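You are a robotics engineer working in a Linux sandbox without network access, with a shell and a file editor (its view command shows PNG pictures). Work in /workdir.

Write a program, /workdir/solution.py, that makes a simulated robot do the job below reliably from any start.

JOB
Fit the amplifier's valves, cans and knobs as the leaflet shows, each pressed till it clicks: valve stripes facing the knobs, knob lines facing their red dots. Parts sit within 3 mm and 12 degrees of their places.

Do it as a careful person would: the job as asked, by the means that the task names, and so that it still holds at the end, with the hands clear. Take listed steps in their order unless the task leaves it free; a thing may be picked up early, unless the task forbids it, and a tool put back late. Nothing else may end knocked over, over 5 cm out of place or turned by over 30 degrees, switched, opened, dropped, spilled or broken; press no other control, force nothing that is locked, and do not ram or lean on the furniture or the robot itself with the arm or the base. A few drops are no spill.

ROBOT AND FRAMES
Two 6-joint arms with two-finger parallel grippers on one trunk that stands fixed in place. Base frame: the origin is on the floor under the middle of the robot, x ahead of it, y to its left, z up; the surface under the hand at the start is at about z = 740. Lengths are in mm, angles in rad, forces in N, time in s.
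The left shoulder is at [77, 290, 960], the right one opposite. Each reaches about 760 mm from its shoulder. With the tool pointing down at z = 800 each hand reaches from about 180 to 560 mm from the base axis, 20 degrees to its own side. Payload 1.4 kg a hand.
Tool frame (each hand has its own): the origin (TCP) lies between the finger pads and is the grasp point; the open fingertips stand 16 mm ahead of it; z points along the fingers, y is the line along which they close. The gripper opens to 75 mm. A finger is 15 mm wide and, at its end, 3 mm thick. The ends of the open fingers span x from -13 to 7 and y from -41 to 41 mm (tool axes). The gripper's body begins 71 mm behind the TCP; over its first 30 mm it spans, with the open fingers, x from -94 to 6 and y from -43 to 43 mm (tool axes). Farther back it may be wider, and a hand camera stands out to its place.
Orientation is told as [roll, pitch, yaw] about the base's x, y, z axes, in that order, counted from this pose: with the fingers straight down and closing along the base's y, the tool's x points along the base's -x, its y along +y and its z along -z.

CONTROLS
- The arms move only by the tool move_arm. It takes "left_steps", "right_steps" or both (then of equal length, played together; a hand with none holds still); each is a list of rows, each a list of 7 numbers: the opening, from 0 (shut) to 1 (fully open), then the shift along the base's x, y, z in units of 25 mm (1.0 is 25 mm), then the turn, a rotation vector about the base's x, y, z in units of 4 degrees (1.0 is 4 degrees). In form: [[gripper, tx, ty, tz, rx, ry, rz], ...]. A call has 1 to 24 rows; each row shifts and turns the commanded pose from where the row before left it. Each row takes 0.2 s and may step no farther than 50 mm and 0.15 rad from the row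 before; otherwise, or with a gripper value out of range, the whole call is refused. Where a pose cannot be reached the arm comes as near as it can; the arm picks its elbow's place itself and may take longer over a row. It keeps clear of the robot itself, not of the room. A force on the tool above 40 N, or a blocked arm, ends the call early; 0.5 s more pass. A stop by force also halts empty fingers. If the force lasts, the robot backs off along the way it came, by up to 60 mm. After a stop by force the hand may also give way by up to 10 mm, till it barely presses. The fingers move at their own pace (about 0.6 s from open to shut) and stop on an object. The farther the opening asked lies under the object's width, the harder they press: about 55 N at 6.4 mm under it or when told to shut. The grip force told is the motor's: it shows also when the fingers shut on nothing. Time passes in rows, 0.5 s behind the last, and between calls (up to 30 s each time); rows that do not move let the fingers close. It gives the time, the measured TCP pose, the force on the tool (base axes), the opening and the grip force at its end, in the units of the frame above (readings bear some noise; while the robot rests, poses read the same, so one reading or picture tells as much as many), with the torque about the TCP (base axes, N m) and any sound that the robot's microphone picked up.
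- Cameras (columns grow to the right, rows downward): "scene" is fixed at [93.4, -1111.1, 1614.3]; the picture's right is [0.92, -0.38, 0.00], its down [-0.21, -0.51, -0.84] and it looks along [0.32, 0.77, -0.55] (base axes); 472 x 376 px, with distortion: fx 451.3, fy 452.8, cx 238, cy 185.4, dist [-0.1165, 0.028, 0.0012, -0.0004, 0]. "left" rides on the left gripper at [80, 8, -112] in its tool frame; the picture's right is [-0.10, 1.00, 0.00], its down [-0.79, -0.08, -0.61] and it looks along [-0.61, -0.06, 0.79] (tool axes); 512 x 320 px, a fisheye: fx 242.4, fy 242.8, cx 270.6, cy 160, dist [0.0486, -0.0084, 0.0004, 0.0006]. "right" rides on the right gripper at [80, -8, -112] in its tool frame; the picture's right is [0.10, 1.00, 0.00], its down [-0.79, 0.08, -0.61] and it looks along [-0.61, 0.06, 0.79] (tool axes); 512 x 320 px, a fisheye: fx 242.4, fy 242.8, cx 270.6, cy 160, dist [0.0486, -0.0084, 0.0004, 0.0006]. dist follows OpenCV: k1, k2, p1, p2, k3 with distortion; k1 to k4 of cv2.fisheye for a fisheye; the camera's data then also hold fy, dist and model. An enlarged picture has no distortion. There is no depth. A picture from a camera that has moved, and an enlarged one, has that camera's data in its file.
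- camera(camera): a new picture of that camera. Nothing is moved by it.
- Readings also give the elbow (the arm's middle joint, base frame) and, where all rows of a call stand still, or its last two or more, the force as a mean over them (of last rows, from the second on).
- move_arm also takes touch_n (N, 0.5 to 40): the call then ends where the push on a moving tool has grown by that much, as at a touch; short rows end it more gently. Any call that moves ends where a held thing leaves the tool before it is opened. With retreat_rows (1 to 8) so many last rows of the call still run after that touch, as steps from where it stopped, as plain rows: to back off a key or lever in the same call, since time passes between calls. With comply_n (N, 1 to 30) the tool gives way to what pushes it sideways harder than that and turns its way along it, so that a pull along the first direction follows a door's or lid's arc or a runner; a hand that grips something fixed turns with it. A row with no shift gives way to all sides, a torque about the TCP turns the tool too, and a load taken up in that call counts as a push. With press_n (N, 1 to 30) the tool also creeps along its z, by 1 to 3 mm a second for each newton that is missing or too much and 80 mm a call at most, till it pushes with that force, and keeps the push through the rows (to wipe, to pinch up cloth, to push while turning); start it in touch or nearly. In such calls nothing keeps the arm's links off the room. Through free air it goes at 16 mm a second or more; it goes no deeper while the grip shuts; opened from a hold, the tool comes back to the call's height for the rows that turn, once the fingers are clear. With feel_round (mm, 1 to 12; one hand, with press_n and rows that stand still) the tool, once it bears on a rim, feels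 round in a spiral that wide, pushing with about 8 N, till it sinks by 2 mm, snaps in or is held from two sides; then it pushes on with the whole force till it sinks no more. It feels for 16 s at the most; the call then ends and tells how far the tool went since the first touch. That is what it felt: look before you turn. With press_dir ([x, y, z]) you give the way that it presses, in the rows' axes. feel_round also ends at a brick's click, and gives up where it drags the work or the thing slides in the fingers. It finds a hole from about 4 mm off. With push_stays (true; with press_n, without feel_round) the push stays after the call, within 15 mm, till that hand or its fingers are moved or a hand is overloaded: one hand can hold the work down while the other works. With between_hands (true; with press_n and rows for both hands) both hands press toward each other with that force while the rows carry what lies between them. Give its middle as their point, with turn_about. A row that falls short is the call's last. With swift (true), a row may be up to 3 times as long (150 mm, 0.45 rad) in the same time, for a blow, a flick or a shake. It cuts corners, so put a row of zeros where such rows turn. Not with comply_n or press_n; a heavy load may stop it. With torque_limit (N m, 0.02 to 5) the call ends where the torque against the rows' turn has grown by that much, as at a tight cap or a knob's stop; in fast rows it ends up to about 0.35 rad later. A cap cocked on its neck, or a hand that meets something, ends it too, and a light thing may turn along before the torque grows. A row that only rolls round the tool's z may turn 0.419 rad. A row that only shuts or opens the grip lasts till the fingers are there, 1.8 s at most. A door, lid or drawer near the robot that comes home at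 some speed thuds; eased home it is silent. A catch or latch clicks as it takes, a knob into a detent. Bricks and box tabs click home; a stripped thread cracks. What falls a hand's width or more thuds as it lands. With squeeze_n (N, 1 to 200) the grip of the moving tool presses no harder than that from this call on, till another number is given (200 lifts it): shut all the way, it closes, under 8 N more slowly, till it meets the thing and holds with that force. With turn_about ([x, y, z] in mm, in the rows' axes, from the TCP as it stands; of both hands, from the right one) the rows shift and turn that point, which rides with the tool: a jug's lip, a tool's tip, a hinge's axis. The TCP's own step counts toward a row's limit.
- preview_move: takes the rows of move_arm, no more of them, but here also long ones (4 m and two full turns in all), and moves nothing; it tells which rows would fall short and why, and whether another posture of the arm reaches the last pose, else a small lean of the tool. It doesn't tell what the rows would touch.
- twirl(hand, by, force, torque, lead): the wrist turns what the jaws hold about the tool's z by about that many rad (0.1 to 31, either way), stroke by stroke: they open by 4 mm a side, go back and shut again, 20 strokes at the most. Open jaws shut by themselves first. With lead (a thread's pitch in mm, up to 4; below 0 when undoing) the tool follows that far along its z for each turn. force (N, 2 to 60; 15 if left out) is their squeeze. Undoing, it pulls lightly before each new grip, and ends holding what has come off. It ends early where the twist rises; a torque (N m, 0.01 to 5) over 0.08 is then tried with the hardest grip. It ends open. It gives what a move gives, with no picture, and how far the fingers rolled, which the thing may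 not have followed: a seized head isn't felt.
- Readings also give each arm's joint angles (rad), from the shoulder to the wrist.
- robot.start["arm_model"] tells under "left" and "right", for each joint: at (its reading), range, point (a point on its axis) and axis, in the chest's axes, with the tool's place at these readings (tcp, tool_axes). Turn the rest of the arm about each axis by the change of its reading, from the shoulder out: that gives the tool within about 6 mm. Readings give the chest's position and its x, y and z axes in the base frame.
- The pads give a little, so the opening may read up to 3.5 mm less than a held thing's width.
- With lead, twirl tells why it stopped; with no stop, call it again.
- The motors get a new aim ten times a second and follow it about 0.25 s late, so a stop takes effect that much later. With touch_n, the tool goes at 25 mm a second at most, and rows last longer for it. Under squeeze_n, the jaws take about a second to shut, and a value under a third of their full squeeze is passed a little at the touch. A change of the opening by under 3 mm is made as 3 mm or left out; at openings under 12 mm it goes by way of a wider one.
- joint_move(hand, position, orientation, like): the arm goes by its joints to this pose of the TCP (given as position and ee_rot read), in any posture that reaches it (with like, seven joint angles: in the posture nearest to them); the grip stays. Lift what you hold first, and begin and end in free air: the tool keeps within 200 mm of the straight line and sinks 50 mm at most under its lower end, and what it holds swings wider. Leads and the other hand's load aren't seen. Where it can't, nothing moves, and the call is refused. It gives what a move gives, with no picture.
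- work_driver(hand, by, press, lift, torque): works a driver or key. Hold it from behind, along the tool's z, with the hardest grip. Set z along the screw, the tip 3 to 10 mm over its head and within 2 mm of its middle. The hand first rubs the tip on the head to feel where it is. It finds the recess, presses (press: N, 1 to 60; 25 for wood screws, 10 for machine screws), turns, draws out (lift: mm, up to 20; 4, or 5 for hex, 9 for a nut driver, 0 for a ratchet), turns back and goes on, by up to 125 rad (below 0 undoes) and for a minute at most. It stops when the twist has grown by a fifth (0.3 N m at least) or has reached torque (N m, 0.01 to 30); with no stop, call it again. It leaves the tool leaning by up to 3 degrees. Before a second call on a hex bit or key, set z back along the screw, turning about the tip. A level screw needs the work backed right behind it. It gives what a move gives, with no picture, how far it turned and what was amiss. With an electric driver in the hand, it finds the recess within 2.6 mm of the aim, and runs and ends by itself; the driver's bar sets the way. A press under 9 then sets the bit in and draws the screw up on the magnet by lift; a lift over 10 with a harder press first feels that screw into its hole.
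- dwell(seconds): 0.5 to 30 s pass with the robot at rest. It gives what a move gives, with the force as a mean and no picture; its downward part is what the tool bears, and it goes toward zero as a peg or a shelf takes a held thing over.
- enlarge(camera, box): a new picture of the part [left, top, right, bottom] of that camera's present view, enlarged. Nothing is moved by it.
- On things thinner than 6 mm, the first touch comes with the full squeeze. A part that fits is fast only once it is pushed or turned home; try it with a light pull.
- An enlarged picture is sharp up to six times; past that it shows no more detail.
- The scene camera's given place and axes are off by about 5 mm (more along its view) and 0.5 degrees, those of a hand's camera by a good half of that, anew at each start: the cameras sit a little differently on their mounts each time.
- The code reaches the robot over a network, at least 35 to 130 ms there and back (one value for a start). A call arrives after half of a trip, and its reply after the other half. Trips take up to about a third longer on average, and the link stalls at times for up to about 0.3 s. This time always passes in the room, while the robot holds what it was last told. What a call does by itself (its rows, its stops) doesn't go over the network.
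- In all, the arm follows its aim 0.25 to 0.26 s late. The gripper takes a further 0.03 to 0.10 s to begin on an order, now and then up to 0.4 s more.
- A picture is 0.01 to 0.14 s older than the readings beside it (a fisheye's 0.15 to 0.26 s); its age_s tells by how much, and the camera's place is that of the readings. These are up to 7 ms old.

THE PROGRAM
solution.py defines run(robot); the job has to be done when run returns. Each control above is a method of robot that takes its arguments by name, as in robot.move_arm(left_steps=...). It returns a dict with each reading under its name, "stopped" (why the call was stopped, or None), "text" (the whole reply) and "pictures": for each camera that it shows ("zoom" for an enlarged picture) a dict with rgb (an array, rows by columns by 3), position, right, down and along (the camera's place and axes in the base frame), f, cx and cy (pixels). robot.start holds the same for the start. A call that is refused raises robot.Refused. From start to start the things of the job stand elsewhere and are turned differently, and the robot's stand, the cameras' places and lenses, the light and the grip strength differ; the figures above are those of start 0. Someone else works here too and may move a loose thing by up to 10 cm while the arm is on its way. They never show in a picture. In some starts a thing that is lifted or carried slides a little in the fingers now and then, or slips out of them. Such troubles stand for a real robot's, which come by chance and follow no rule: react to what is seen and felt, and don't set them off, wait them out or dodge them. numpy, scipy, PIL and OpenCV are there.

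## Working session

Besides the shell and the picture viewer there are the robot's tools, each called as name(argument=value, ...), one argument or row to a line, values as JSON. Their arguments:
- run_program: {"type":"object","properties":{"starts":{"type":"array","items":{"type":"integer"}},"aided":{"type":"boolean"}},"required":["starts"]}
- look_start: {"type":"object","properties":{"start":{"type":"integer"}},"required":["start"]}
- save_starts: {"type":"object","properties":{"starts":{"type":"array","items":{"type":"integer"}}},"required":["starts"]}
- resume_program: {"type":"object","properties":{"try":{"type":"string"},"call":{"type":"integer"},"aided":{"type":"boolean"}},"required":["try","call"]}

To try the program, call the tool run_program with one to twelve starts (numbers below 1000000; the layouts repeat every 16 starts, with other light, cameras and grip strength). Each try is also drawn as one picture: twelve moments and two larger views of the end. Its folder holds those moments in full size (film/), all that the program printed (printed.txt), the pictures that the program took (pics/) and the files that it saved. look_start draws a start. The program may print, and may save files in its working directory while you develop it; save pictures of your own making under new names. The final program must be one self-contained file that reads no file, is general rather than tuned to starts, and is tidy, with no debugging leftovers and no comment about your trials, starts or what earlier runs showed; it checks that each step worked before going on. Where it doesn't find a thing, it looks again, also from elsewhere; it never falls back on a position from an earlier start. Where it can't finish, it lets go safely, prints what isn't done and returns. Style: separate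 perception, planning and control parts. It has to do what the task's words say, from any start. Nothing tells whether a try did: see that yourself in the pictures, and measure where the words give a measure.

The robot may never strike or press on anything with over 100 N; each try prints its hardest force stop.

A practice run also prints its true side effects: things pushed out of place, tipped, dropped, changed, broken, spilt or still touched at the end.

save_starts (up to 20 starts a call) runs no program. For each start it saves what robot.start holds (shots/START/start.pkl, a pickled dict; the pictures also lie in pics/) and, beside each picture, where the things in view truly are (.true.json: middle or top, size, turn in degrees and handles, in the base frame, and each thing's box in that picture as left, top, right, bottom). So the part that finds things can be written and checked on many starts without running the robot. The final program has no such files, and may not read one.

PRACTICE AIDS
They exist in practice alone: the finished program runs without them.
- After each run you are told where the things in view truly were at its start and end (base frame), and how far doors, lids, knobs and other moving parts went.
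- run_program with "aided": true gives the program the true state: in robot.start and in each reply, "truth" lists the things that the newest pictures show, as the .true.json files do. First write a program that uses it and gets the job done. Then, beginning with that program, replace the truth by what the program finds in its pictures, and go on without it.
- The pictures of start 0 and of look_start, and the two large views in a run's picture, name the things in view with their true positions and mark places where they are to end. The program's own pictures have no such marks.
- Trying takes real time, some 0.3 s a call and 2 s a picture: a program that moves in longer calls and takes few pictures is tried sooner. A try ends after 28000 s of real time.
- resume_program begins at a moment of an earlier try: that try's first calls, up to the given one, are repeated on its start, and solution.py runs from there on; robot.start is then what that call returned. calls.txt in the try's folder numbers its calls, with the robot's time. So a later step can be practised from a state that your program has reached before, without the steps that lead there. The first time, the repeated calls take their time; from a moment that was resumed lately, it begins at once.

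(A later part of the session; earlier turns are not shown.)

View /workdir/view/a.png

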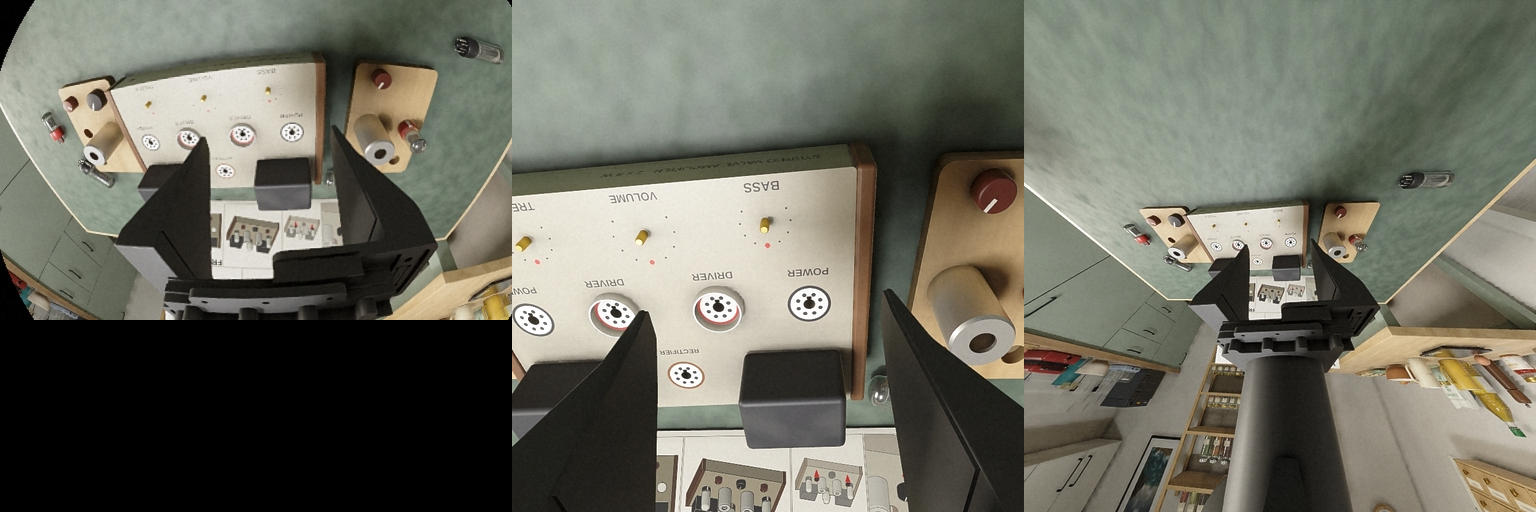

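```bash
cd /workdir; cat > dev/t_kin.py <<'E'
import pickle, numpy as np
np.set_printoptions(precision=2,suppress=True,linewidth=160)
from scipy.spatial.transform import Rotation as Rot
def fk(m,q):
    T=np.eye(4); pts=[];axs=[]
    for p,a,d in zip(np.array(m['point']),np.array(m['axis']),np.array(q)-m['at']):
        pts.append(T[:3,:3]@p+T[:3,3]); axs.append(T[:3,:3]@a)
        if np.linalg.norm(a)<.5: continue
        R=Rot.from_rotvec(a/np.linalg.norm(a)*d).as_matrix(); S=np.eye(4);S[:3,:3]=R;S[:3,3]=p-R@p; T=T@S
    E=np.eye(4);E[:3,:3]=np.array(m['tool_axes']).T;E[:3,3]=m['tcp']
    return T@E,np.array(pts),np.array(axs)
for s in range(0,16,5):
  d=pickle.load(open(f'shots/{s}/start.pkl','rb'))
  for h in ('left','right'):
    m=d['arm_model'][h]
    T,p,a=fk(m,[0,0,0,np.pi/2,0,np.pi/2,0])
    print(s,h,d['chest position'],T[:3,3],p[[0,1,3,4,5,6]].ravel())
    if s==0: print(T,a)
for s in range(16):
  d=pickle.load(open(f'shots/{s}/start.pkl','rb'))
  print(s,d['left_position'],d['right_position'],[ (c,p['rgb'].shape[:2],p['f'],p['cx'],p['cy'],int(p['rgb'].mean())) for c,p in d['pictures'].items() if c!='right'], int(d['pictures']['right']['rgb'].mean()))
  if s<4:
   for h in ('left','right'):
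    R=Rot.from_euler('xyz',d[h+'_ee_rot']).as_matrix()@np.diag([-1,1,-1]); p=d['pictures'][h]
    print('   ',R.T@(p['position']-d[h+'_position']),(R.T@np.array([p['right'],p['down'],p['along']]).T).T.ravel())
E
python3 dev/t_kin.py
```

```text
0 left [0.1, 0.1, 959.8] [565.29 299.99 279.9 ] [ 60.   300.   -40.9   80.   299.92  -0.    79.98 299.98 263.95 325.04 300.   323.95 399.03 299.97 363.44 434.35 299.98 323.97]
[[ -0.     0.     1.   565.29]
 [  0.     1.    -0.   299.99]
 [ -1.    -0.    -0.   279.9 ]
 [  0.     0.     0.     1.  ]] [[ 0.  0. -1.]
 [ 0.  1.  0.]
 [ 0.  0.  0.]
 [ 0.  1.  0.]
 [ 0.  1.  0.]
 [ 0. -0.  1.]
 [-1.  0.  0.]]
0 right [0.1, 0.1, 959.8] [ 565.36 -299.96  280.06] [  60.   -300.    -40.9    79.97 -299.96    0.     80.06 -299.95  263.98  325.05 -299.94  324.07  399.13 -300.02  363.53  434.35 -299.96  324.02]
[[   0.      0.      1.    565.36]
 [  -0.      1.     -0.   -299.96]
 [  -1.     -0.      0.    280.06]
 [   0.      0.      0.      1.  ]] [[ 0.  0.  1.]
 [-0.  1.  0.]
 [ 0.  0.  0.]
 [-0.  1.  0.]
 [-0.  1.  0.]
 [ 0.  0. -1.]
 [ 1. -0.  0.]]
5 left [-0.0, -0.1, 960.2] [565.31 299.99 279.99] [ 60.   300.   -40.9   79.99 299.96   0.    79.99 299.97 264.03 325.01 299.95 324.03 399.04 300.03 363.53 434.32 300.03 324.  ]
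5 right [-0.0, -0.1, 960.2] [ 565.28 -299.92  279.93] [  60.   -300.    -40.9    80.02 -300.02    0.     80.   -300.01  263.98  325.01 -300.01  323.98  398.97 -300.01  363.47  434.31 -299.92  323.97]
10 left [-0.0, -0.0, 960.2] [565.35 300.03 279.99] [ 60.   300.   -40.9   80.01 300.     0.    79.99 299.95 264.03 325.02 300.01 324.07 399.03 300.03 363.5  434.34 300.01 324.03]
10 right [-0.0, -0.0, 960.2] [ 565.34 -299.99  279.96] [  60.   -300.    -40.9    80.   -300.     -0.     79.96 -300.02  264.01  325.01 -299.99  323.98  398.94 -300.02  363.42  434.31 -300.05  324.  ]
15 left [-0.0, -0.1, 960.2] [565.22 299.99 280.03] [ 60.   300.   -40.9   79.95 300.01   0.    80.02 299.95 264.03 324.94 299.96 324.01 398.97 299.96 363.57 434.24 299.93 324.09]
15 right [-0.0, -0.1, 960.2] [ 565.28 -300.03  279.98] [  60.   -300.    -40.9    80.02 -300.      0.     80.01 -299.92  263.99  324.98 -300.02  323.98  398.94 -300.    363.45  434.28 -300.04  324.01]
0 [308.5, 127.2, 991.5] [303.0, -138.1, 991.0] [('scene', (376, 472), 451.3, 238.0, 185.4, 105), ('left', (320, 512), 242.4, 270.6, 160.0, 83)] 99
    [  79.48    6.94 -111.61] [-0.1   1.   -0.   -0.79 -0.08 -0.61 -0.61 -0.06  0.79]
    [  79.83   -7.62 -111.44] [ 0.1   1.   -0.   -0.79  0.08 -0.61 -0.61  0.06  0.79]
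1 [346.0, 233.8, 989.4] [295.9, -408.0, 989.0] [('scene', (376, 472), 381.3, 238.0, 185.4, 125), ('left', (320, 512), 242.4, 270.6, 160.0, 119)] 129
    [  79.34    7.26 -111.94] [-0.1   1.   -0.   -0.79 -0.08 -0.61 -0.61 -0.06  0.79]
    [  80.09   -7.48 -111.12] [ 0.1   1.   -0.   -0.79  0.08 -0.61 -0.61  0.06  0.79]
2 [226.4, 497.2, 990.2] [290.0, -421.1, 1013.6] [('scene', (376, 472), 381.8, 238.0, 185.4, 117), ('left', (320, 512), 242.4, 270.6, 160.0, 96)] 113
    [  79.62    7.8  -111.66] [-0.1   1.    0.   -0.79 -0.08 -0.61 -0.61 -0.06  0.79]
    [  80.35   -7.78 -111.36] [ 0.1   1.    0.   -0.79  0.08 -0.61 -0.61  0.06  0.79]
3 [308.2, 353.6, 990.7] [304.7, -382.6, 988.3] [('scene', (376, 472), 344.6, 238.0, 185.4, 124), ('left', (320, 512), 242.4, 270.6, 160.0, 119)] 129
    [  79.16    7.15 -111.78] [-0.1   1.   -0.   -0.79 -0.08 -0.61 -0.61 -0.06  0.79]
    [  80.17   -7.36 -111.28] [ 0.1   1.   -0.   -0.79  0.08 -0.61 -0.61  0.06  0.79]
4 [298.8, 255.5, 990.2] [296.7, -402.6, 988.6] [('scene', (376, 472), 371.6, 238.0, 185.4, 109), ('left', (320, 512), 242.4, 270.6, 160.0, 110)] 110
5 [315.4, 232.6, 991.0] [288.9, -418.7, 989.0] [('scene', (376, 472), 451.3, 238.0, 185.4, 124), ('left', (320, 512), 242.4, 270.6, 160.0, 115)] 121
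6 [252.5, 473.9, 988.2] [270.4, -449.6, 988.5] [('scene', (376, 472), 432.6, 238.0, 185.4, 108), ('left', (320, 512), 242.4, 270.6, 160.0, 93)] 108
7 [281.2, 308.8, 1012.6] [397.9, -302.1, 883.1] [('scene', (376, 472), 451.3, 238.0, 185.4, 117), ('left', (320, 512), 242.4, 270.6, 160.0, 95)] 104
8 [293.3, 264.2, 990.9] [306.1, -379.6, 987.6] [('scene', (376, 472), 451.3, 238.0, 185.4, 118), ('left', (320, 512), 242.4, 270.6, 160.0, 99)] 115
9 [233.0, 491.8, 990.5] [314.9, -111.6, 991.4] [('scene', (376, 472), 429.3, 238.0, 185.4, 102), ('left', (320, 512), 242.4, 270.6, 160.0, 104)] 100
10 [220.9, 500.6, 1021.4] [292.3, -415.0, 988.5] [('scene', (376, 472), 334.7, 238.0, 185.4, 107), ('left', (320, 512), 242.4, 270.6, 160.0, 95)] 105
11 [320.1, 230.8, 990.6] [286.3, -426.5, 1008.3] [('scene', (376, 472), 451.3, 238.0, 185.4, 250), ('left', (320, 512), 242.4, 270.6, 160.0, 117)] 132
12 [218.3, 503.2, 990.1] [295.4, -411.5, 987.6] [('scene', (376, 472), 334.8, 238.0, 185.4, 106), ('left', (320, 512), 242.4, 270.6, 160.0, 123)] 112
13 [323.6, 225.6, 991.4] [296.5, -403.3, 988.5] [('scene', (376, 472), 449.9, 238.0, 185.4, 113), ('left', (320, 512), 242.4, 270.6, 160.0, 104)] 132
14 [306.2, 390.1, 989.5] [396.9, -302.1, 883.7] [('scene', (376, 472), 451.3, 238.0, 185.4, 110), ('left', (320, 512), 242.4, 270.6, 160.0, 104)] 92
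15 [317.4, 234.6, 990.6] [302.5, -392.0, 988.6] [('scene', (376, 472), 451.3, 238.0, 185.4, 108), ('left', (320, 512), 242.4, 270.6, 160.0, 97)] 113
```

save_starts(
  starts=[16,17,27,43,31],
)

```text
shots/16: start.pkl, pics/000_scene.true.json, pics/000_right.true.json, pics/000_left.true.json
shots/17: start.pkl, pics/000_scene.true.json, pics/000_right.true.json, pics/000_left.true.json
shots/27: start.pkl, pics/000_scene.true.json, pics/000_right.true.json, pics/000_left.true.json
shots/43: start.pkl, pics/000_scene.true.json, pics/000_right.true.json, pics/000_left.true.json
shots/31: start.pkl, pics/000_scene.true.json, pics/000_right.true.json, pics/000_left.true.json
```

```bash
cd /workdir; python3 - <<'E'
import json,pickle,cv2,numpy as np
ims=[]
for s in (16,17,27,43,31):
    T={}
    for c in ('scene','left','right'):
        for t in json.load(open(f'/workdir/shots/{s}/pics/000_{c}.true.json'))['things']:
            T[(t['name'],tuple(t['centre']))]=t
    d=pickle.load(open(f'shots/{s}/start.pkl','rb'))
    print(s,[(t['name'][:5],t['centre'],t['yaw']) for k,t in sorted(T.items())][:6],d['left_position'],d['pictures']['scene']['position'],[int(p['rgb'].mean()) for p in d['pictures'].values()])
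    ims.append(d['pictures']['scene']['rgb'][...,::-1])
cv2.imwrite('view/a.png',np.hstack(ims[:4]))
for s in range(16):
    for c in ('scene','left','right'):
        for t in json.load(open(f'/workdir/shots/{s}/pics/000_{c}.true.json'))['things']:
            if 'leaf' in t['name']: print(s,t)
E
```

```text
16 [('drive', [508.0, -346.0, 781.0], -128.0), ('drive', [525.0, 204.0, 781.0], -75.0), ('knob ', [507.0, -312.0, 749.0], -88.0), ('power', [597.0, 305.0, 755.0], 179.0), ('power', [648.0, -414.0, 755.0], -47.0), ('recti', [595.0, 136.0, 793.0], -55.0)] [254.1, 473.3, 988.9] [ 307.4 -759.8 1572.3] [121, 126, 103]
17 [('drive', [506.0, -365.0, 755.0], -87.0), ('drive', [525.0, 304.0, 781.0], -75.0), ('knob ', [525.0, -230.0, 749.0], -90.0), ('power', [383.0, 405.0, 755.0], 178.0), ('power', [633.0, -309.0, 755.0], -5.0), ('recti', [648.0, 226.0, 759.0], 91.0)] [286.6, 268.6, 989.8] [-224.   881.6 2207. ] [98, 121, 97]
27 [('drive', [483.0, -396.0, 755.0], -3.0), ('drive', [525.0, 254.0, 781.0], -75.0), ('knob ', [522.0, -274.0, 749.0], -90.0), ('power', [592.0, -308.0, 794.0], -40.0), ('power', [595.0, 254.0, 794.0], -110.0), ('recti', [595.0, 186.0, 793.0], -55.0)] [319.5, 232.0, 990.9] [ -89.4  471.  1853.7] [120, 128, 116]
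43 [('drive', [483.0, -397.0, 755.0], -3.0), ('drive', [525.0, 254.0, 781.0], -75.0), ('knob ', [522.0, -274.0, 749.0], -90.0), ('power', [592.0, -308.0, 794.0], -40.0), ('power', [595.0, 254.0, 794.0], -110.0), ('recti', [595.0, 186.0, 793.0], -55.0)] [231.8, 493.6, 990.3] [ 189.2  638.7 1638. ] [114, 119, 101]
31 [('drive', [470.0, 394.0, 755.0], -72.0), ('drive', [544.0, -209.0, 781.0], -130.0), ('knob ', [544.0, -175.0, 749.0], -90.0), ('power', [564.0, -314.0, 755.0], 101.0), ('power', [758.0, 339.0, 755.0], -157.0), ('recti', [709.0, 288.0, 758.0], 125.0)] [308.5, 247.4, 1024.2] [ 274.2 -542.8 1618.3] [112, 99, 111]
```

View /workdir/view/a.png

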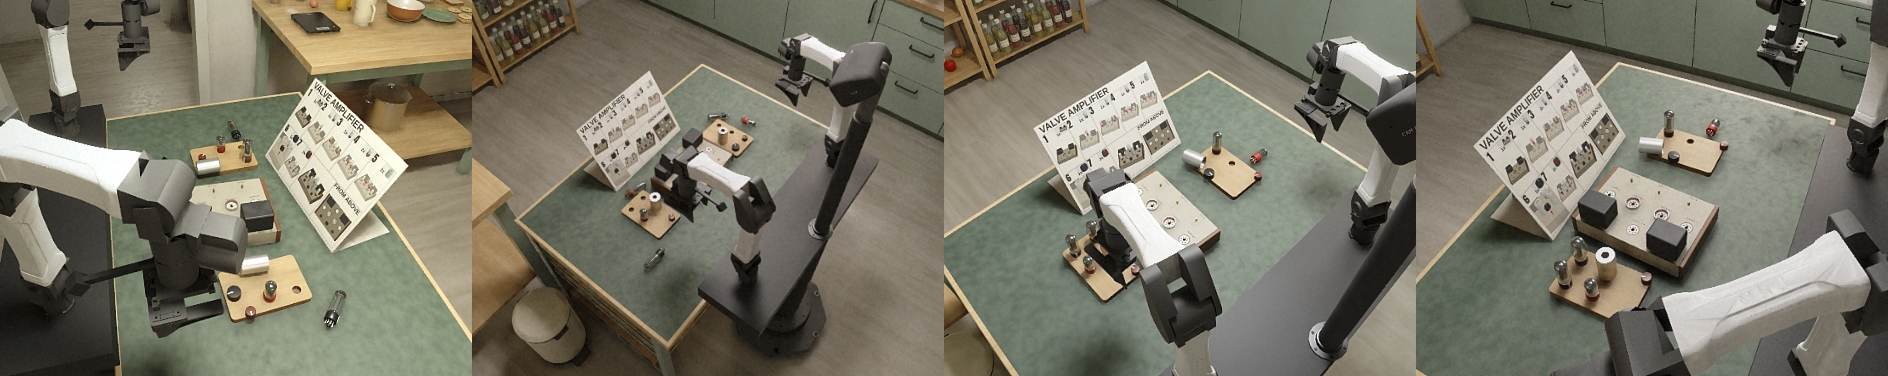

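```bash
cd /workdir; cat > dev/base.py <<'E'
"""dev helper library (experiments only)"""
import numpy as np, cv2, pickle
from scipy.spatial.transform import Rotation as Rot
np.set_printoptions(precision=2,suppress=True,linewidth=170)
SIDE={'left':1.0,'right':-1.0}
R0=np.array([[0,0,1.],[0,1,0],[-1,0,0]])
DOWN=np.diag([-1.,1,-1])
LO=np.array([-2.583,-1.536,0.035,-1.536,0.035,-2.059]); HI=np.array([3.019,2.059,3.054,1.536,3.107,2.059])
def rx(a): c,s=np.cos(a),np.sin(a); return np.array([[1,0,0],[0,c,-s],[0,s,c]])
def ry(a): c,s=np.cos(a),np.sin(a); return np.array([[c,0,s],[0,1,0],[-s,0,c]])
def rz(a): c,s=np.cos(a),np.sin(a); return np.array([[c,-s,0],[s,c,0],[0,0,1]])
def pose(R,p):
    T=np.eye(4);T[:3,:3]=R;T[:3,3]=p;return T
def inv(T): return pose(T[:3,:3].T,-T[:3,:3].T@T[:3,3])
def app(T,P): return np.asarray(P)@T[:3,:3].T+T[:3,3]
def rv(R): return Rot.from_matrix(R).as_rotvec()
def ex(v): return Rot.from_rotvec(v).as_matrix()
def fk(h,q,full=False):
    s=SIDE[h]; A=rz(-s*q[0]); p1=np.array([60,300*s,960.]); p2=p1+A@[20,0,0]
    B=A@ry(q[1]); p3=p2+B@[0,0,264]; C=B@ry(q[2]-np.pi/2); p4=p3+C@[245,0,60]
    D=C@ry(q[3]); p5=p4+D@[74,0,0]; E=D@rz(s*(q[4]-np.pi/2)); F=E@rx(-s*q[5])
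    T=pose(F@R0,p5+F@[166.3,0,-44])
    if full: return T,np.array([p1,p2,p3,p4,p5,p5]),np.array([[0,0,-s],A[:,1],A[:,1],A[:,1],s*D[:,2],-s*E[:,0]])
    return T
def ik(h,T):
    """T (...,4,4) -> q (...,6), margin"""
    s=SIDE[h]; R=T[...,:3,:3]; W=T[...,:3,3]-R@np.array([44,0,166.3])-np.array([60,300*s,960.])
    az=np.arctan2(W[...,1],W[...,0]); c,n=np.cos(az),np.sin(az)
    loc=lambda v:(c*v[...,0]+n*v[...,1],-n*v[...,0]+c*v[...,1],v[...,2])
    zx,zy,zz=loc(R[...,2]); pit=np.arctan2(-zz,zx); pit=np.where(pit<-np.pi/2,pit+2*np.pi,pit); sw=np.arcsin(np.clip(zy,-1,1))
    up=lambda v:np.sin(pit)*v[0]+np.cos(pit)*v[2]
    roll=np.arctan2(up(loc(R[...,1])),-up(loc(R[...,0])))
    r=np.hypot(W[...,0],W[...,1])-20-74*np.cos(pit); z=W[...,2]+74*np.sin(pit); d=np.hypot(r,z); L=np.hypot(245,60)
    a=np.arccos(np.clip((264**2+d*d-L*L)/(2*264*d),-1,1)); b=np.arccos(np.clip((d*d-264**2-L*L)/(2*264*L),-1,1))
    q2=np.arctan2(r,z)-a; q3=b+np.arctan2(60,245)
    q=np.stack([-s*az,q2,q3,pit-q2-q3+np.pi/2,np.pi/2+s*sw,-s*roll],-1)
    m=np.minimum(np.minimum(q-LO,HI-q).min(-1),b-0.15)
    return q,m
def joints(r,h): return np.delete(np.array(r[h+'_joint angles']),2)
def tcp(r,h): return pose(Rot.from_euler('xyz',r[h+'_ee_rot']).as_matrix()@DOWN,r[h+'_position'])
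def campose(p): 
    R=np.array([p['right'],p['down'],p['along']]).T; u,_,v=np.linalg.svd(R); return pose(u@v,p['position'])
def tool(p,yaw=0,tilt=0,az=0):
    """tool at p, turned by yaw, then leaning tilt toward azimuth az (deg)"""
    a=np.radians(az); return pose(ex(np.radians(tilt)*np.array([np.sin(a),-np.cos(a),0]))@rz(np.radians(yaw))@DOWN,p)
FD=[0.0486,-0.0084,0.0004,0.0006]
def fish(xy):
    xy=np.atleast_2d(xy); r=np.maximum(np.hypot(*xy.T),1e-9); t=np.arctan(r); d=t*(1+FD[0]*t**2+FD[1]*t**4+FD[2]*t**6+FD[3]*t**8)
    return xy*(d/r)[:,None]*[242.4,242.8]+[270.6,160]
class Rob:
    def __init__(s,robot):
        s.r=robot; s.last=robot.start; s.cmd={h:tcp(robot.start,h) for h in SIDE}; s.grip={h:robot.start[h+'_gripper_width']/75 if robot.start[h+'_gripper_force']<3 else 0 for h in SIDE}; s.grip={h:min(1,g) for h,g in s.grip.items()}; s.log=[]
        s.cam={}
    def rows(s,h,Ts,g):
        out=[];c=s.cmd[h]
        for T in Ts:
            out.append([float(g),*((T[:3,3]-c[:3,3])/25).tolist(),*(rv(T[:3,:3]@c[:3,:3].T)/np.radians(4)).tolist()]);c=T
        return out
    def path(s,h,Ts,g=None,hold=0,**kw):
        if g is not None: s.grip[h]=g
        Ts=list(Ts)+[Ts[-1]]*hold
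        for i in range(0,len(Ts),24):
            r=s.r.move_arm(**{h+'_steps':s.rows(h,Ts[i:i+24],s.grip[h])},**kw); s.last=r; s.cmd[h]=Ts[i:i+24][-1]
            ex_=[l for l in r['text'].split('\n') if not l.startswith(('left_','right_','chest','time'))and 'joints allow' not in l]
            if r['stopped'] or ex_: print('  !',r['stopped'],ex_)
            if r['stopped']: s.cmd[h]=tcp(r,h); break
        return r
    def line(s,h,T,step=25,turn=0.1,**kw):
        c=s.cmd[h]; w=rv(T[:3,:3]@c[:3,:3].T); d=T[:3,3]-c[:3,3]; n=max(1,int(np.ceil(max(np.linalg.norm(d)/step,np.linalg.norm(w)/turn))))
        return s.path(h,[pose(ex(w*k/n)@c[:3,:3],c[:3,3]+d*k/n) for k in range(1,n+1)],**kw)
    def jmove(s,h,T,**kw):
        q0,_=ik(h,s.cmd[h]); q1,m=ik(h,T)
        if m<0: print('  unreachable',m,q1)
        n=1
        while True:
            Ts=[fk(h,q0+(q1-q0)*k/n) for k in range(n+1)]
            if all(np.linalg.norm(a[:3,3]-b[:3,3])<35 and np.linalg.norm(rv(a[:3,:3]@b[:3,:3].T))<.13 for a,b in zip(Ts,Ts[1:])): break
            n+=1
        return s.path(h,Ts[1:],**kw)
    def zoom(s,h,c,half,tag=None):
        """pinhole window centre c (normalised), half width"""
        c=np.array(c); P=fish([c-[half,0],c+[half,0],c]); 
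        box=[max(0,P[0,0]),np.clip(P[2,1]-3,0,310),min(512,P[1,0]),np.clip(P[2,1]+3,10,320)]
        r=s.r.enlarge(camera=h,box=[int(round(b)) for b in box]); p=r['pictures']['zoom']
        s.log.append(dict(tag=tag,hand=h,pic=p,read={k:v for k,v in s.last.items() if k not in('pictures','text','truth')},cmd=s.cmd[h],truth=r.get('truth')))
        return p
    def zoom_at(s,h,P,rad,tag=None):
        C=tcp(s.last,h)@CAM[h]; v=app(inv(C),P); return s.zoom(h,v[:2]/v[2],rad/v[2],tag)
    def save(s): pickle.dump(s.log,open('log.pkl','wb'))
def _cam(s):
    al=np.array([-80,-8*s,103.5]);al=al/np.linalg.norm(al); ri=np.cross([0,0,1.],-al); ri=np.cross(al,[0,0,1.]);ri/=np.linalg.norm(ri)
    return pose(np.array([ri,np.cross(al,ri),al]).T,[79.8,7.5*s,-111.6])
CAM={h:_cam(s) for h,s in SIDE.items()}
E
cat > dev/t2.py <<'E'
import sys; sys.path.insert(0,'dev')
from base import *
for s in range(3):
  d=pickle.load(open(f'shots/{s}/start.pkl','rb'))
  for h in SIDE:
    q=joints(d,h);T=tcp(d,h)
    print(fk(h,q)[:3,3]-T[:3,3],np.degrees(rv(fk(h,q)[:3,:3]@T[:3,:3].T)),ik(h,T)[0]-q, np.degrees(rv((inv(T@CAM[h])@campose(d['pictures'][h]))[:3,:3])))
rng=np.random.default_rng(0)
for h in SIDE:
  for i in range(3):
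    q=rng.uniform([-1,0,.6,-1,.5,-2],[1,1.5,2,1.5,2.5,2]); print(ik(h,fk(h,q))[0]-q)
print('max radius from J1 axis by tilt (rows z), yaw 0 / +-90')
for z in (755,800,850,900,950):
  for yaw in (0,90):
    o=[]
    for t in (0,10,20,30,45,60,75,90):
        xs=np.arange(100,900,5.); Ts=np.array([tool([60+x,300,z],yaw,t,0) for x in xs]); m=ik('left',Ts)[1]>0.03
        o.append((int(xs[m].min()),int(xs[m].max())) if m.any() else None)
    print(z,yaw,o)
E
python3 dev/t2.py
```

```text
[ 0.18  0.08 -0.1 ] [ 0.09 -0.02  0.  ] [-0. -0.  0. -0. -0. -0.] [ 0.08  0.1  -0.06]
[ 0.18 -0.29  0.04] [-0.02 -0.02 -0.06] [ 0.  0.  0. -0. -0. -0.] [ 0.14 -0.11  0.15]
[-0.09 -0.27 -0.1 ] [-0.02  0.06 -0.11] [-0. -0.  0. -0.  0.  0.] [ 0.07  0.09 -0.03]
[-0.12  0.01 -0.09] [ 0.03  0.07 -0.  ] [ 0. -0.  0. -0.  0.  0.] [0.09 0.02 0.16]
[-0.04 -0.47 -0.39] [-0.11  0.11 -0.11] [-0. -0. -0. -0.  0.  0.] [ 0.13  0.02 -0.06]
[0.03 0.24 0.01] [0.   0.06 0.06] [-0. -0.  0. -0. -0. -0.] [ 0.14 -0.11  0.1 ]
[ 0.  0. -0.  0.  0.  0.]
[ 0. -0.  0. -0.  0.  0.]
[ 0.  0.  0. -0.  0. -0.]
[ 0.  0. -0.  0.  0. -0.]
[ 0.  0.  0. -0. -0.  0.]
[ 0. -0.  0. -0.  0.  0.]
max radius from J1 axis by tilt (rows z), yaw 0 / +-90
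755 0 [(100, 485), (105, 530), (150, 570), (195, 615), (255, 670), (325, 715), (470, 740), (590, 745)]
755 90 [(100, 530), (140, 570), (185, 610), (225, 650), (270, 700), (100, 730), (100, 740), (105, 730)]
800 0 [(100, 480), (100, 525), (110, 565), (165, 610), (245, 670), (300, 720), (430, 750), (570, 760)]
800 90 [(100, 525), (100, 565), (160, 610), (210, 650), (275, 700), (100, 735), (100, 755), (105, 745)]
850 0 [(100, 470), (100, 510), (100, 555), (100, 600), (140, 660), (290, 715), (350, 750), (535, 770)]
850 90 [(100, 515), (100, 555), (100, 600), (100, 640), (100, 695), (100, 740), (100, 760), (105, 760)]
900 0 [(100, 450), (100, 495), (100, 540), (100, 585), (120, 650), (185, 710), (325, 750), (475, 770)]
900 90 [(100, 490), (100, 540), (100, 585), (100, 630), (100, 690), (100, 735), (100, 760), (105, 765)]
950 0 [(100, 410), (100, 470), (100, 520), (100, 565), (100, 635), (160, 695), (220, 745), (350, 770)]
950 90 [(100, 450), (100, 520), (100, 565), (100, 610), (120, 675), (140, 725), (150, 760), (105, 770)]
```

```bash
cd /workdir; cat > solution.py <<'E'
import sys; sys.path.insert(0,'/workdir/dev')
from base import *
def run(robot):
    R=Rob(robot); rng=np.random.default_rng(1)
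    amp=[t for t in robot.start['truth'] if 'valve amplifier' in t['name']][0]; A=np.array([*amp['centre'][:2],790])
    for b in ([170,135,295,235],):
        p=robot.enlarge(camera='scene',box=b)['pictures']['zoom']; R.log.append(dict(tag='scene',pic=p))
    for h,s in SIDE.items():
        home=R.cmd[h].copy(); n=0
        while n<22:
            p=A+[rng.uniform(-170,30),s*rng.uniform(-40,170),rng.uniform(110,190)]
            az=np.degrees(np.arctan2(p[1]-300*s,p[0]-60))
            T=tool(p,az+rng.uniform(-100,100),rng.uniform(0,40),az+rng.uniform(-50,50))
            C=T@CAM[h]; v=app(inv(C),A)
            if ik(h,T)[1]<0.1 or C[2,3]<930 or np.abs(v[:2]/v[2]+[0,0.3]).max()>0.5 or v[1]/v[2]>0.05: continue
            R.jmove(h,T,hold=2); n+=1
            R.zoom_at(h,A,165,'amp')
            M=tcp(R.last,h); print(h,n,M[:3,3]-T[:3,3],np.degrees(joints(R.last,h)-ik(h,T)[0]),R.last[h+'_ft_force'])
        R.jmove(h,tool([290,400*s,990]))
    R.save()
E
```

```text
(no output)
```

run_program(
  starts=[1],
  aided=true,
)

```text
start 1: the program ran to its end; ended at 144 s after 93 calls; force stops 0; side effects: none; picture: runs/005_start1/film.png
truly, at the start (base frame, mm): valve amplifier middle [523.0, 10.0, 796.0], turned -87.0 degrees; rectifier valve middle [648.0, 225.0, 759.0], turned 91.0 degrees; power valve middle [383.0, 405.0, 755.0], turned 178.0 degrees; power valve middle [632.0, -310.0, 755.0], turned -5.0 degrees; driver valve middle [525.0, 304.0, 781.0], turned -75.0 degrees; driver valve middle [506.0, -365.0, 755.0], turned -87.0 degrees; screening can middle [525.0, 236.0, 792.0], turned -90.0 degrees; screening can middle [525.0, -196.0, 792.0], turned -90.0 degrees; tone knob middle [443.0, 240.0, 767.0], turned -120.0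 degrees; volume knob middle [455.0, -196.0, 767.0], turned -120.0 degrees; tone knob middle [455.0, -264.0, 767.0], turned -35.0 degrees; valve board middle [525.0, 270.0, 749.0], turned -90.0 degrees; knob board middle [525.0, -230.0, 749.0], turned -90.0 degrees
truly, at the end (base frame, mm): valve amplifier middle [523.0, 10.0, 796.0], turned -87.0 degrees; rectifier valve middle [648.0, 225.0, 759.0], turned 91.0 degrees; power valve middle [383.0, 405.0, 755.0], turned 178.0 degrees; power valve middle [632.0, -310.0, 755.0], turned -5.0 degrees; driver valve middle [525.0, 304.0, 781.0], turned -75.0 degrees; driver valve middle [506.0, -365.0, 755.0], turned -87.0 degrees; screening can middle [525.0, 236.0, 792.0], turned -90.0 degrees; screening can middle [525.0, -196.0, 792.0], turned -90.0 degrees; tone knob middle [443.0, 240.0, 767.0], turned -120.0 degrees; volume knob middle [455.0, -196.0, 767.0], turned -120.0 degrees; tone knob middle [455.0, -264.0, 767.0], turned -35.0 degrees; valve board middle [525.0, 270.0, 749.0], turned -90.0 degrees; knob board middle [525.0, -230.0, 749.0], turned -90.0 degrees
0.07 -1.42] [ 0.02  0.11  0.21 -0.5   0.24 -0.01] [1.6, -1.1, 0.4]
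left 16 [-0.35 -0.08  3.4 ] [-0.09 -0.47 -0.03  0.07 -0.26  0.09] [0.0, 0.1, -0.9]
left 17 [ 0.39  0.73 -2.2 ] [-0.04  0.52 -0.37  0.27  0.18 -0.56] [0.2, -0.3, -0.1]
left 18 [-1.36  1.08 -1.85] [-0.04 -0.18  0.64 -0.38 -0.24 -0.42] [0.8, -0.9, -0.9]
left 19 [-1.25 -0.16  1.58] [ 0.11 -0.2  -0.    0.28 -0.03  0.06] [-2.6, 1.3, -0.5]
left 20 [ 2.56 -0.43  0.24] [ 0.13  0.47 -0.52 -0.01  0.23 -0.44] [1.8, -0.7, 1.7]
left 21 [1.5  3.4  2.96] [-0.44 -0.29 -0.48  0.78 -0.05 -0.74] [0.3, 0.8, 0.6]
left 22 [-0.84  1.33  1.08] [-0.15 -0.4   0.28  0.06 -0.26  0.  ] [-2.0, 1.5, -1.8]
right 1 [ 0.78 -1.47  1.84] [-0.25 -0.04 -0.44  0.58 -0.08 -0.28] [-2.4, -1.3, -0.4]
right 2 [1.66 3.   0.1 ] [ 0.21  0.45 -0.56 -0.04 -0.1   0.19] [2.0, 0.4, 0.6]
right 3 [-0.87 -0.84  1.78] [-0.11 -0.53  0.43 -0.05 -0.4  -0.25] [-1.9, -1.9, -0.2]
right 4 [ 1.28 -2.04  2.31] [-0.22 -0.13 -0.2   0.41  0.15 -0.39] [-1.8, -1.7, -0.5]
right 5 [-0.67  0.52  3.12] [-0.03  0.03 -0.79  0.61 -0.43  0.21] [3.9, 6.3, 1.6]
right 6 [ 0.61 -0.41  1.79] [ 0.05 -0.43  0.25 -0.22  0.19 -0.29] [-3.1, -0.8, -0.9]
right 7 [ 0.11 -0.72 -2.16] [-0.18  0.55 -0.46  0.47 -0.26  0.22] [1.7, 1.5, 1.4]
right 8 [-4.24 -1.01  0.56] [ 0.18 -0.5   0.49  0.76 -0.19  0.42] [-2.3, -2.6, 0.0]
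right 9 [ 1.76  1.11 -1.14] [-0.11  0.5  -0.54  0.03 -0.18 -0.25] [1.6, 1.6, 0.6]
right 10 [-0.95 -0.76  2.13] [ 0.04 -0.3  -0.14  0.58  0.21 -0.35] [-2.6, -0.3, -0.2]
right 11 [-1.26  0.9   2.4 ] [ 0.07 -0.51  0.45 -0.21 -0.2  -0.61] [-3.1, -0.8, -0.8]
right 12 [ 0.57 -1.33 -1.69] [-0.22  0.24  0.02  0.12 -0.03  0.09] [1.3, 0.3, -0.6]
right 13 [-0.76 -2.3   3.26] [-0.1  -0.54  0.1   0.34  0.01  0.56] [-1.4, -0.6, 0.8]
right 14 [-0.16 -1.34 -1.61] [-0.17  0.14 -0.02  0.14 -0.31 -0.24] [-0.3, -0.1, -0.5]
right 15 [-1.26 -0.26  1.46] [ 0.06 -0.82  0.97 -0.58  0.15  0.26] [-1.6, -1.2, -0.7]
right 16 [-0.25 -0.77 -1.12] [-0.16  0.    0.26 -0.04 -0.1   0.29] [1.8, 0.8, 1.2]
right 17 [-0.73  1.   -0.83] [ 0.1   0.33 -0.38  0.36 -0.24  0.22] [1.2, 1.7, -0.3]
right 18 [-0.88 -1.51  1.1 ] [-0.09 -0.54  0.59 -0.08 -0.26 -0.26] [-1.2, -1.5, -0.5]
right 19 [-1.22 -0.69 -2.75] [ 0.01  0.07  0.46 -0.21  0.11  0.38] [1.4, 0.9, 0.1]
right 20 [ 0.04 -0.16 -2.  ] [ 0.14  0.57 -0.52  0.56  0.53  0.51] [-0.2, 0.9, -0.3]
right 21 [ 0.72 -0.89  0.93] [-0.21 -0.58  0.69 -0.66 -0.3  -0.4 ] [-1.6, -1.2, -0.4]
right 22 [-0.12  0.89 -1.92] [ 0.13  0.57 -0.58  0.46  0.01  0.15] [1.4, 2.4, 0.2]
```

```bash
cd /workdir; cat > dev/sheet.py <<'E'
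import sys,pickle,cv2,numpy as np,glob
def sheet(ims,out='view/a.png',cols=4,size=384,labels=None):
    o=[]
    for i,a in enumerate(ims):
        k=size/max(a.shape[:2]); a=cv2.resize(a,None,fx=k,fy=k,interpolation=cv2.INTER_AREA if k<1 else cv2.INTER_CUBIC)
        a=np.ascontiguousarray(np.pad(a[:size,:size],((0,max(0,size-a.shape[0])),(0,max(0,size-a.shape[1])),(0,0))))
        cv2.putText(a,str(labels[i] if labels is not None else i),(3,16),0,.55,(255,255,0),2); o.append(a)
    while len(o)%cols: o.append(np.zeros_like(o[0]))
    cv2.imwrite(out,np.vstack([np.hstack(o[i:i+cols]) for i in range(0,len(o),cols)])[...,::-1])
if __name__=='__main__':
    L=pickle.load(open(glob.glob(f'runs/{sys.argv[1]}*/log.pkl')[0],'rb')); idx=eval(sys.argv[2]) if len(sys.argv)>2 else range(len(L))
    idx=list(idx)
    sheet([L[i]['pic']['rgb'] for i in idx],cols=int(sys.argv[3]) if len(sys.argv)>3 else 4,size=int(sys.argv[4]) if len(sys.argv)>4 else 384,labels=[f"{i} {L[i]['tag']}" for i in idx])
E
python3 dev/sheet.py 005 "range(1,45,4)"
```

```text
(no output)
```

View /workdir/view/a.png

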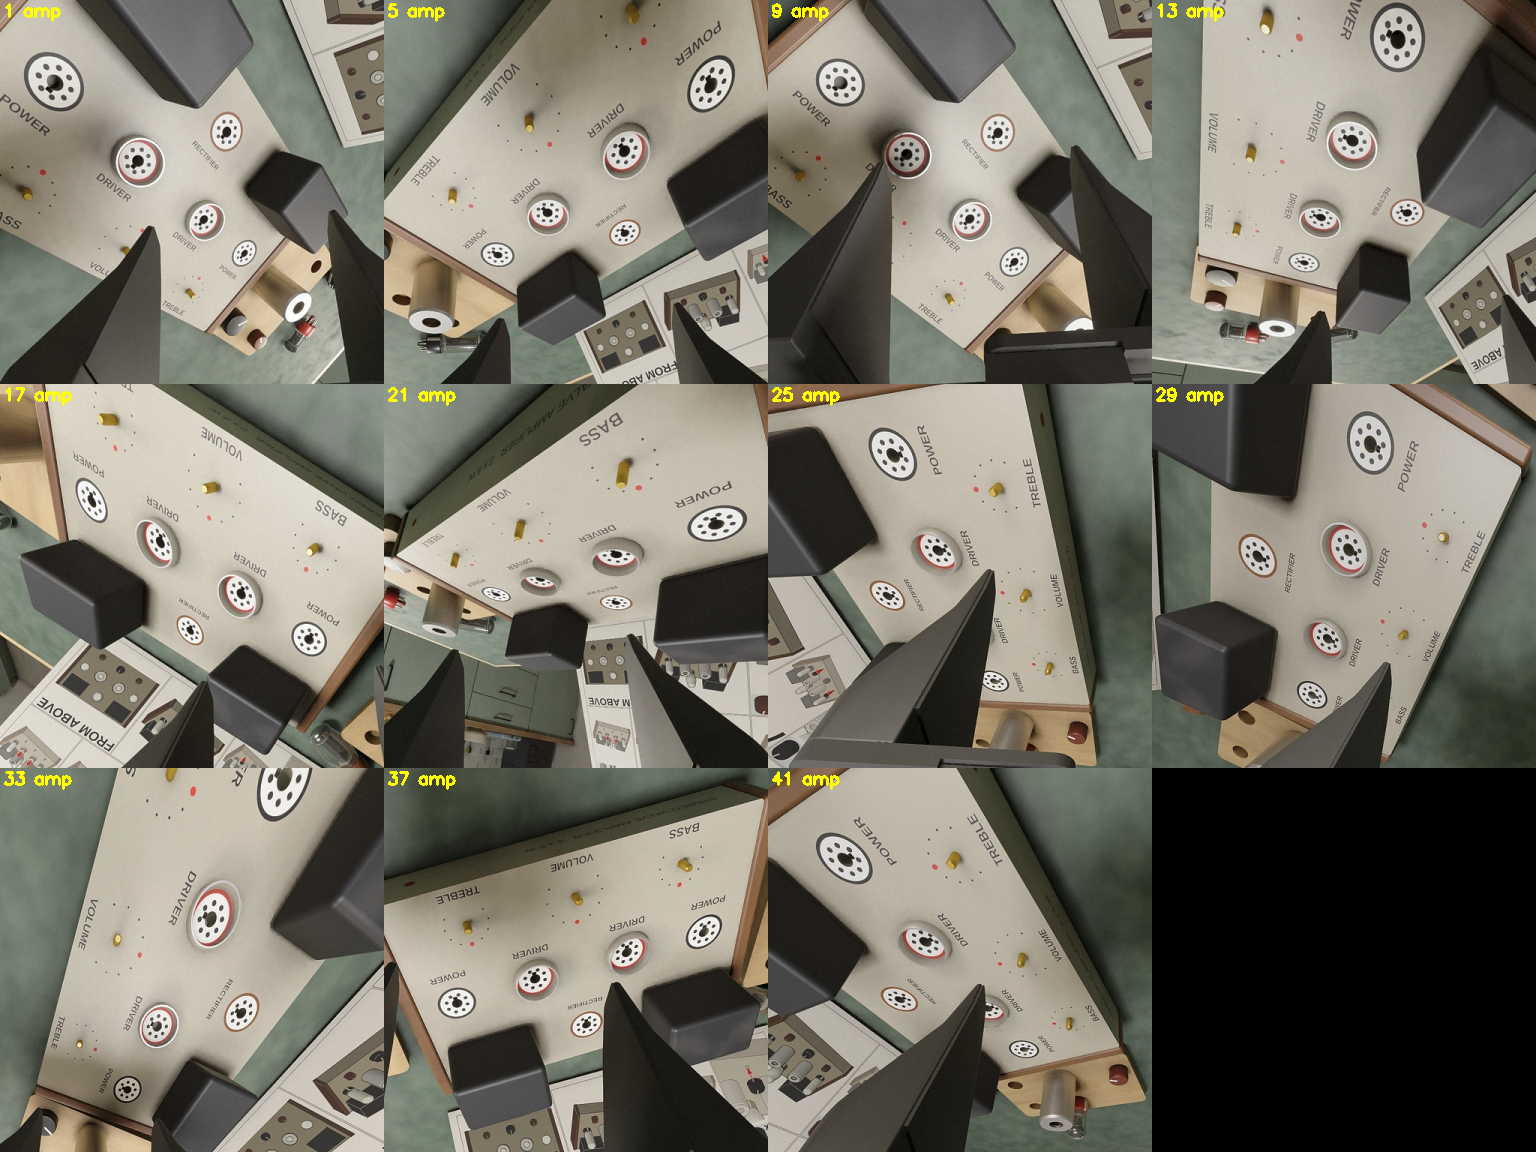

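```bash
cd /workdir; cat > dev/t3.py <<'E'
import sys; sys.path.insert(0,'dev')
from base import *
L=pickle.load(open('runs/005_start1/log.pkl','rb'))
A=pose(rz(np.radians(-87)),[523,10,790])
def proj(p,C,P):
    v=app(inv(C),P); return v[...,:2]/v[...,2:]*p['f']+[p['cx'],p['cy']]
def ortho(p,C,s=4,W=165,H=115):
    x,y=np.meshgrid(np.arange(-W*s,W*s)/s,-np.arange(-H*s,H*s)/s); u=proj(p,C,np.stack([x,y,0*x],-1)).astype(np.float32)
    return cv2.remap(p['rgb'],u[...,0],u[...,1],cv2.INTER_CUBIC)
if __name__=='__main__':
    p=L[0]['pic']; o=ortho(p,inv(A)@campose(p))
    for x in range(-160,161,20): cv2.line(o,((x+165)*4,0),((x+165)*4,8),(255,255,0)); cv2.putText(o,str(x),((x+165)*4-12,22),0,.4,(255,255,0))
    for y in range(-100,101,20): cv2.line(o,(0,(115-y)*4),(8,(115-y)*4),(255,255,0)); cv2.putText(o,str(y),(10,(115-y)*4+4),0,.4,(255,255,0))
    cv2.imwrite('view/a.png',o[...,::-1])
E
python3 dev/t3.py
```

```text
(no output)
```

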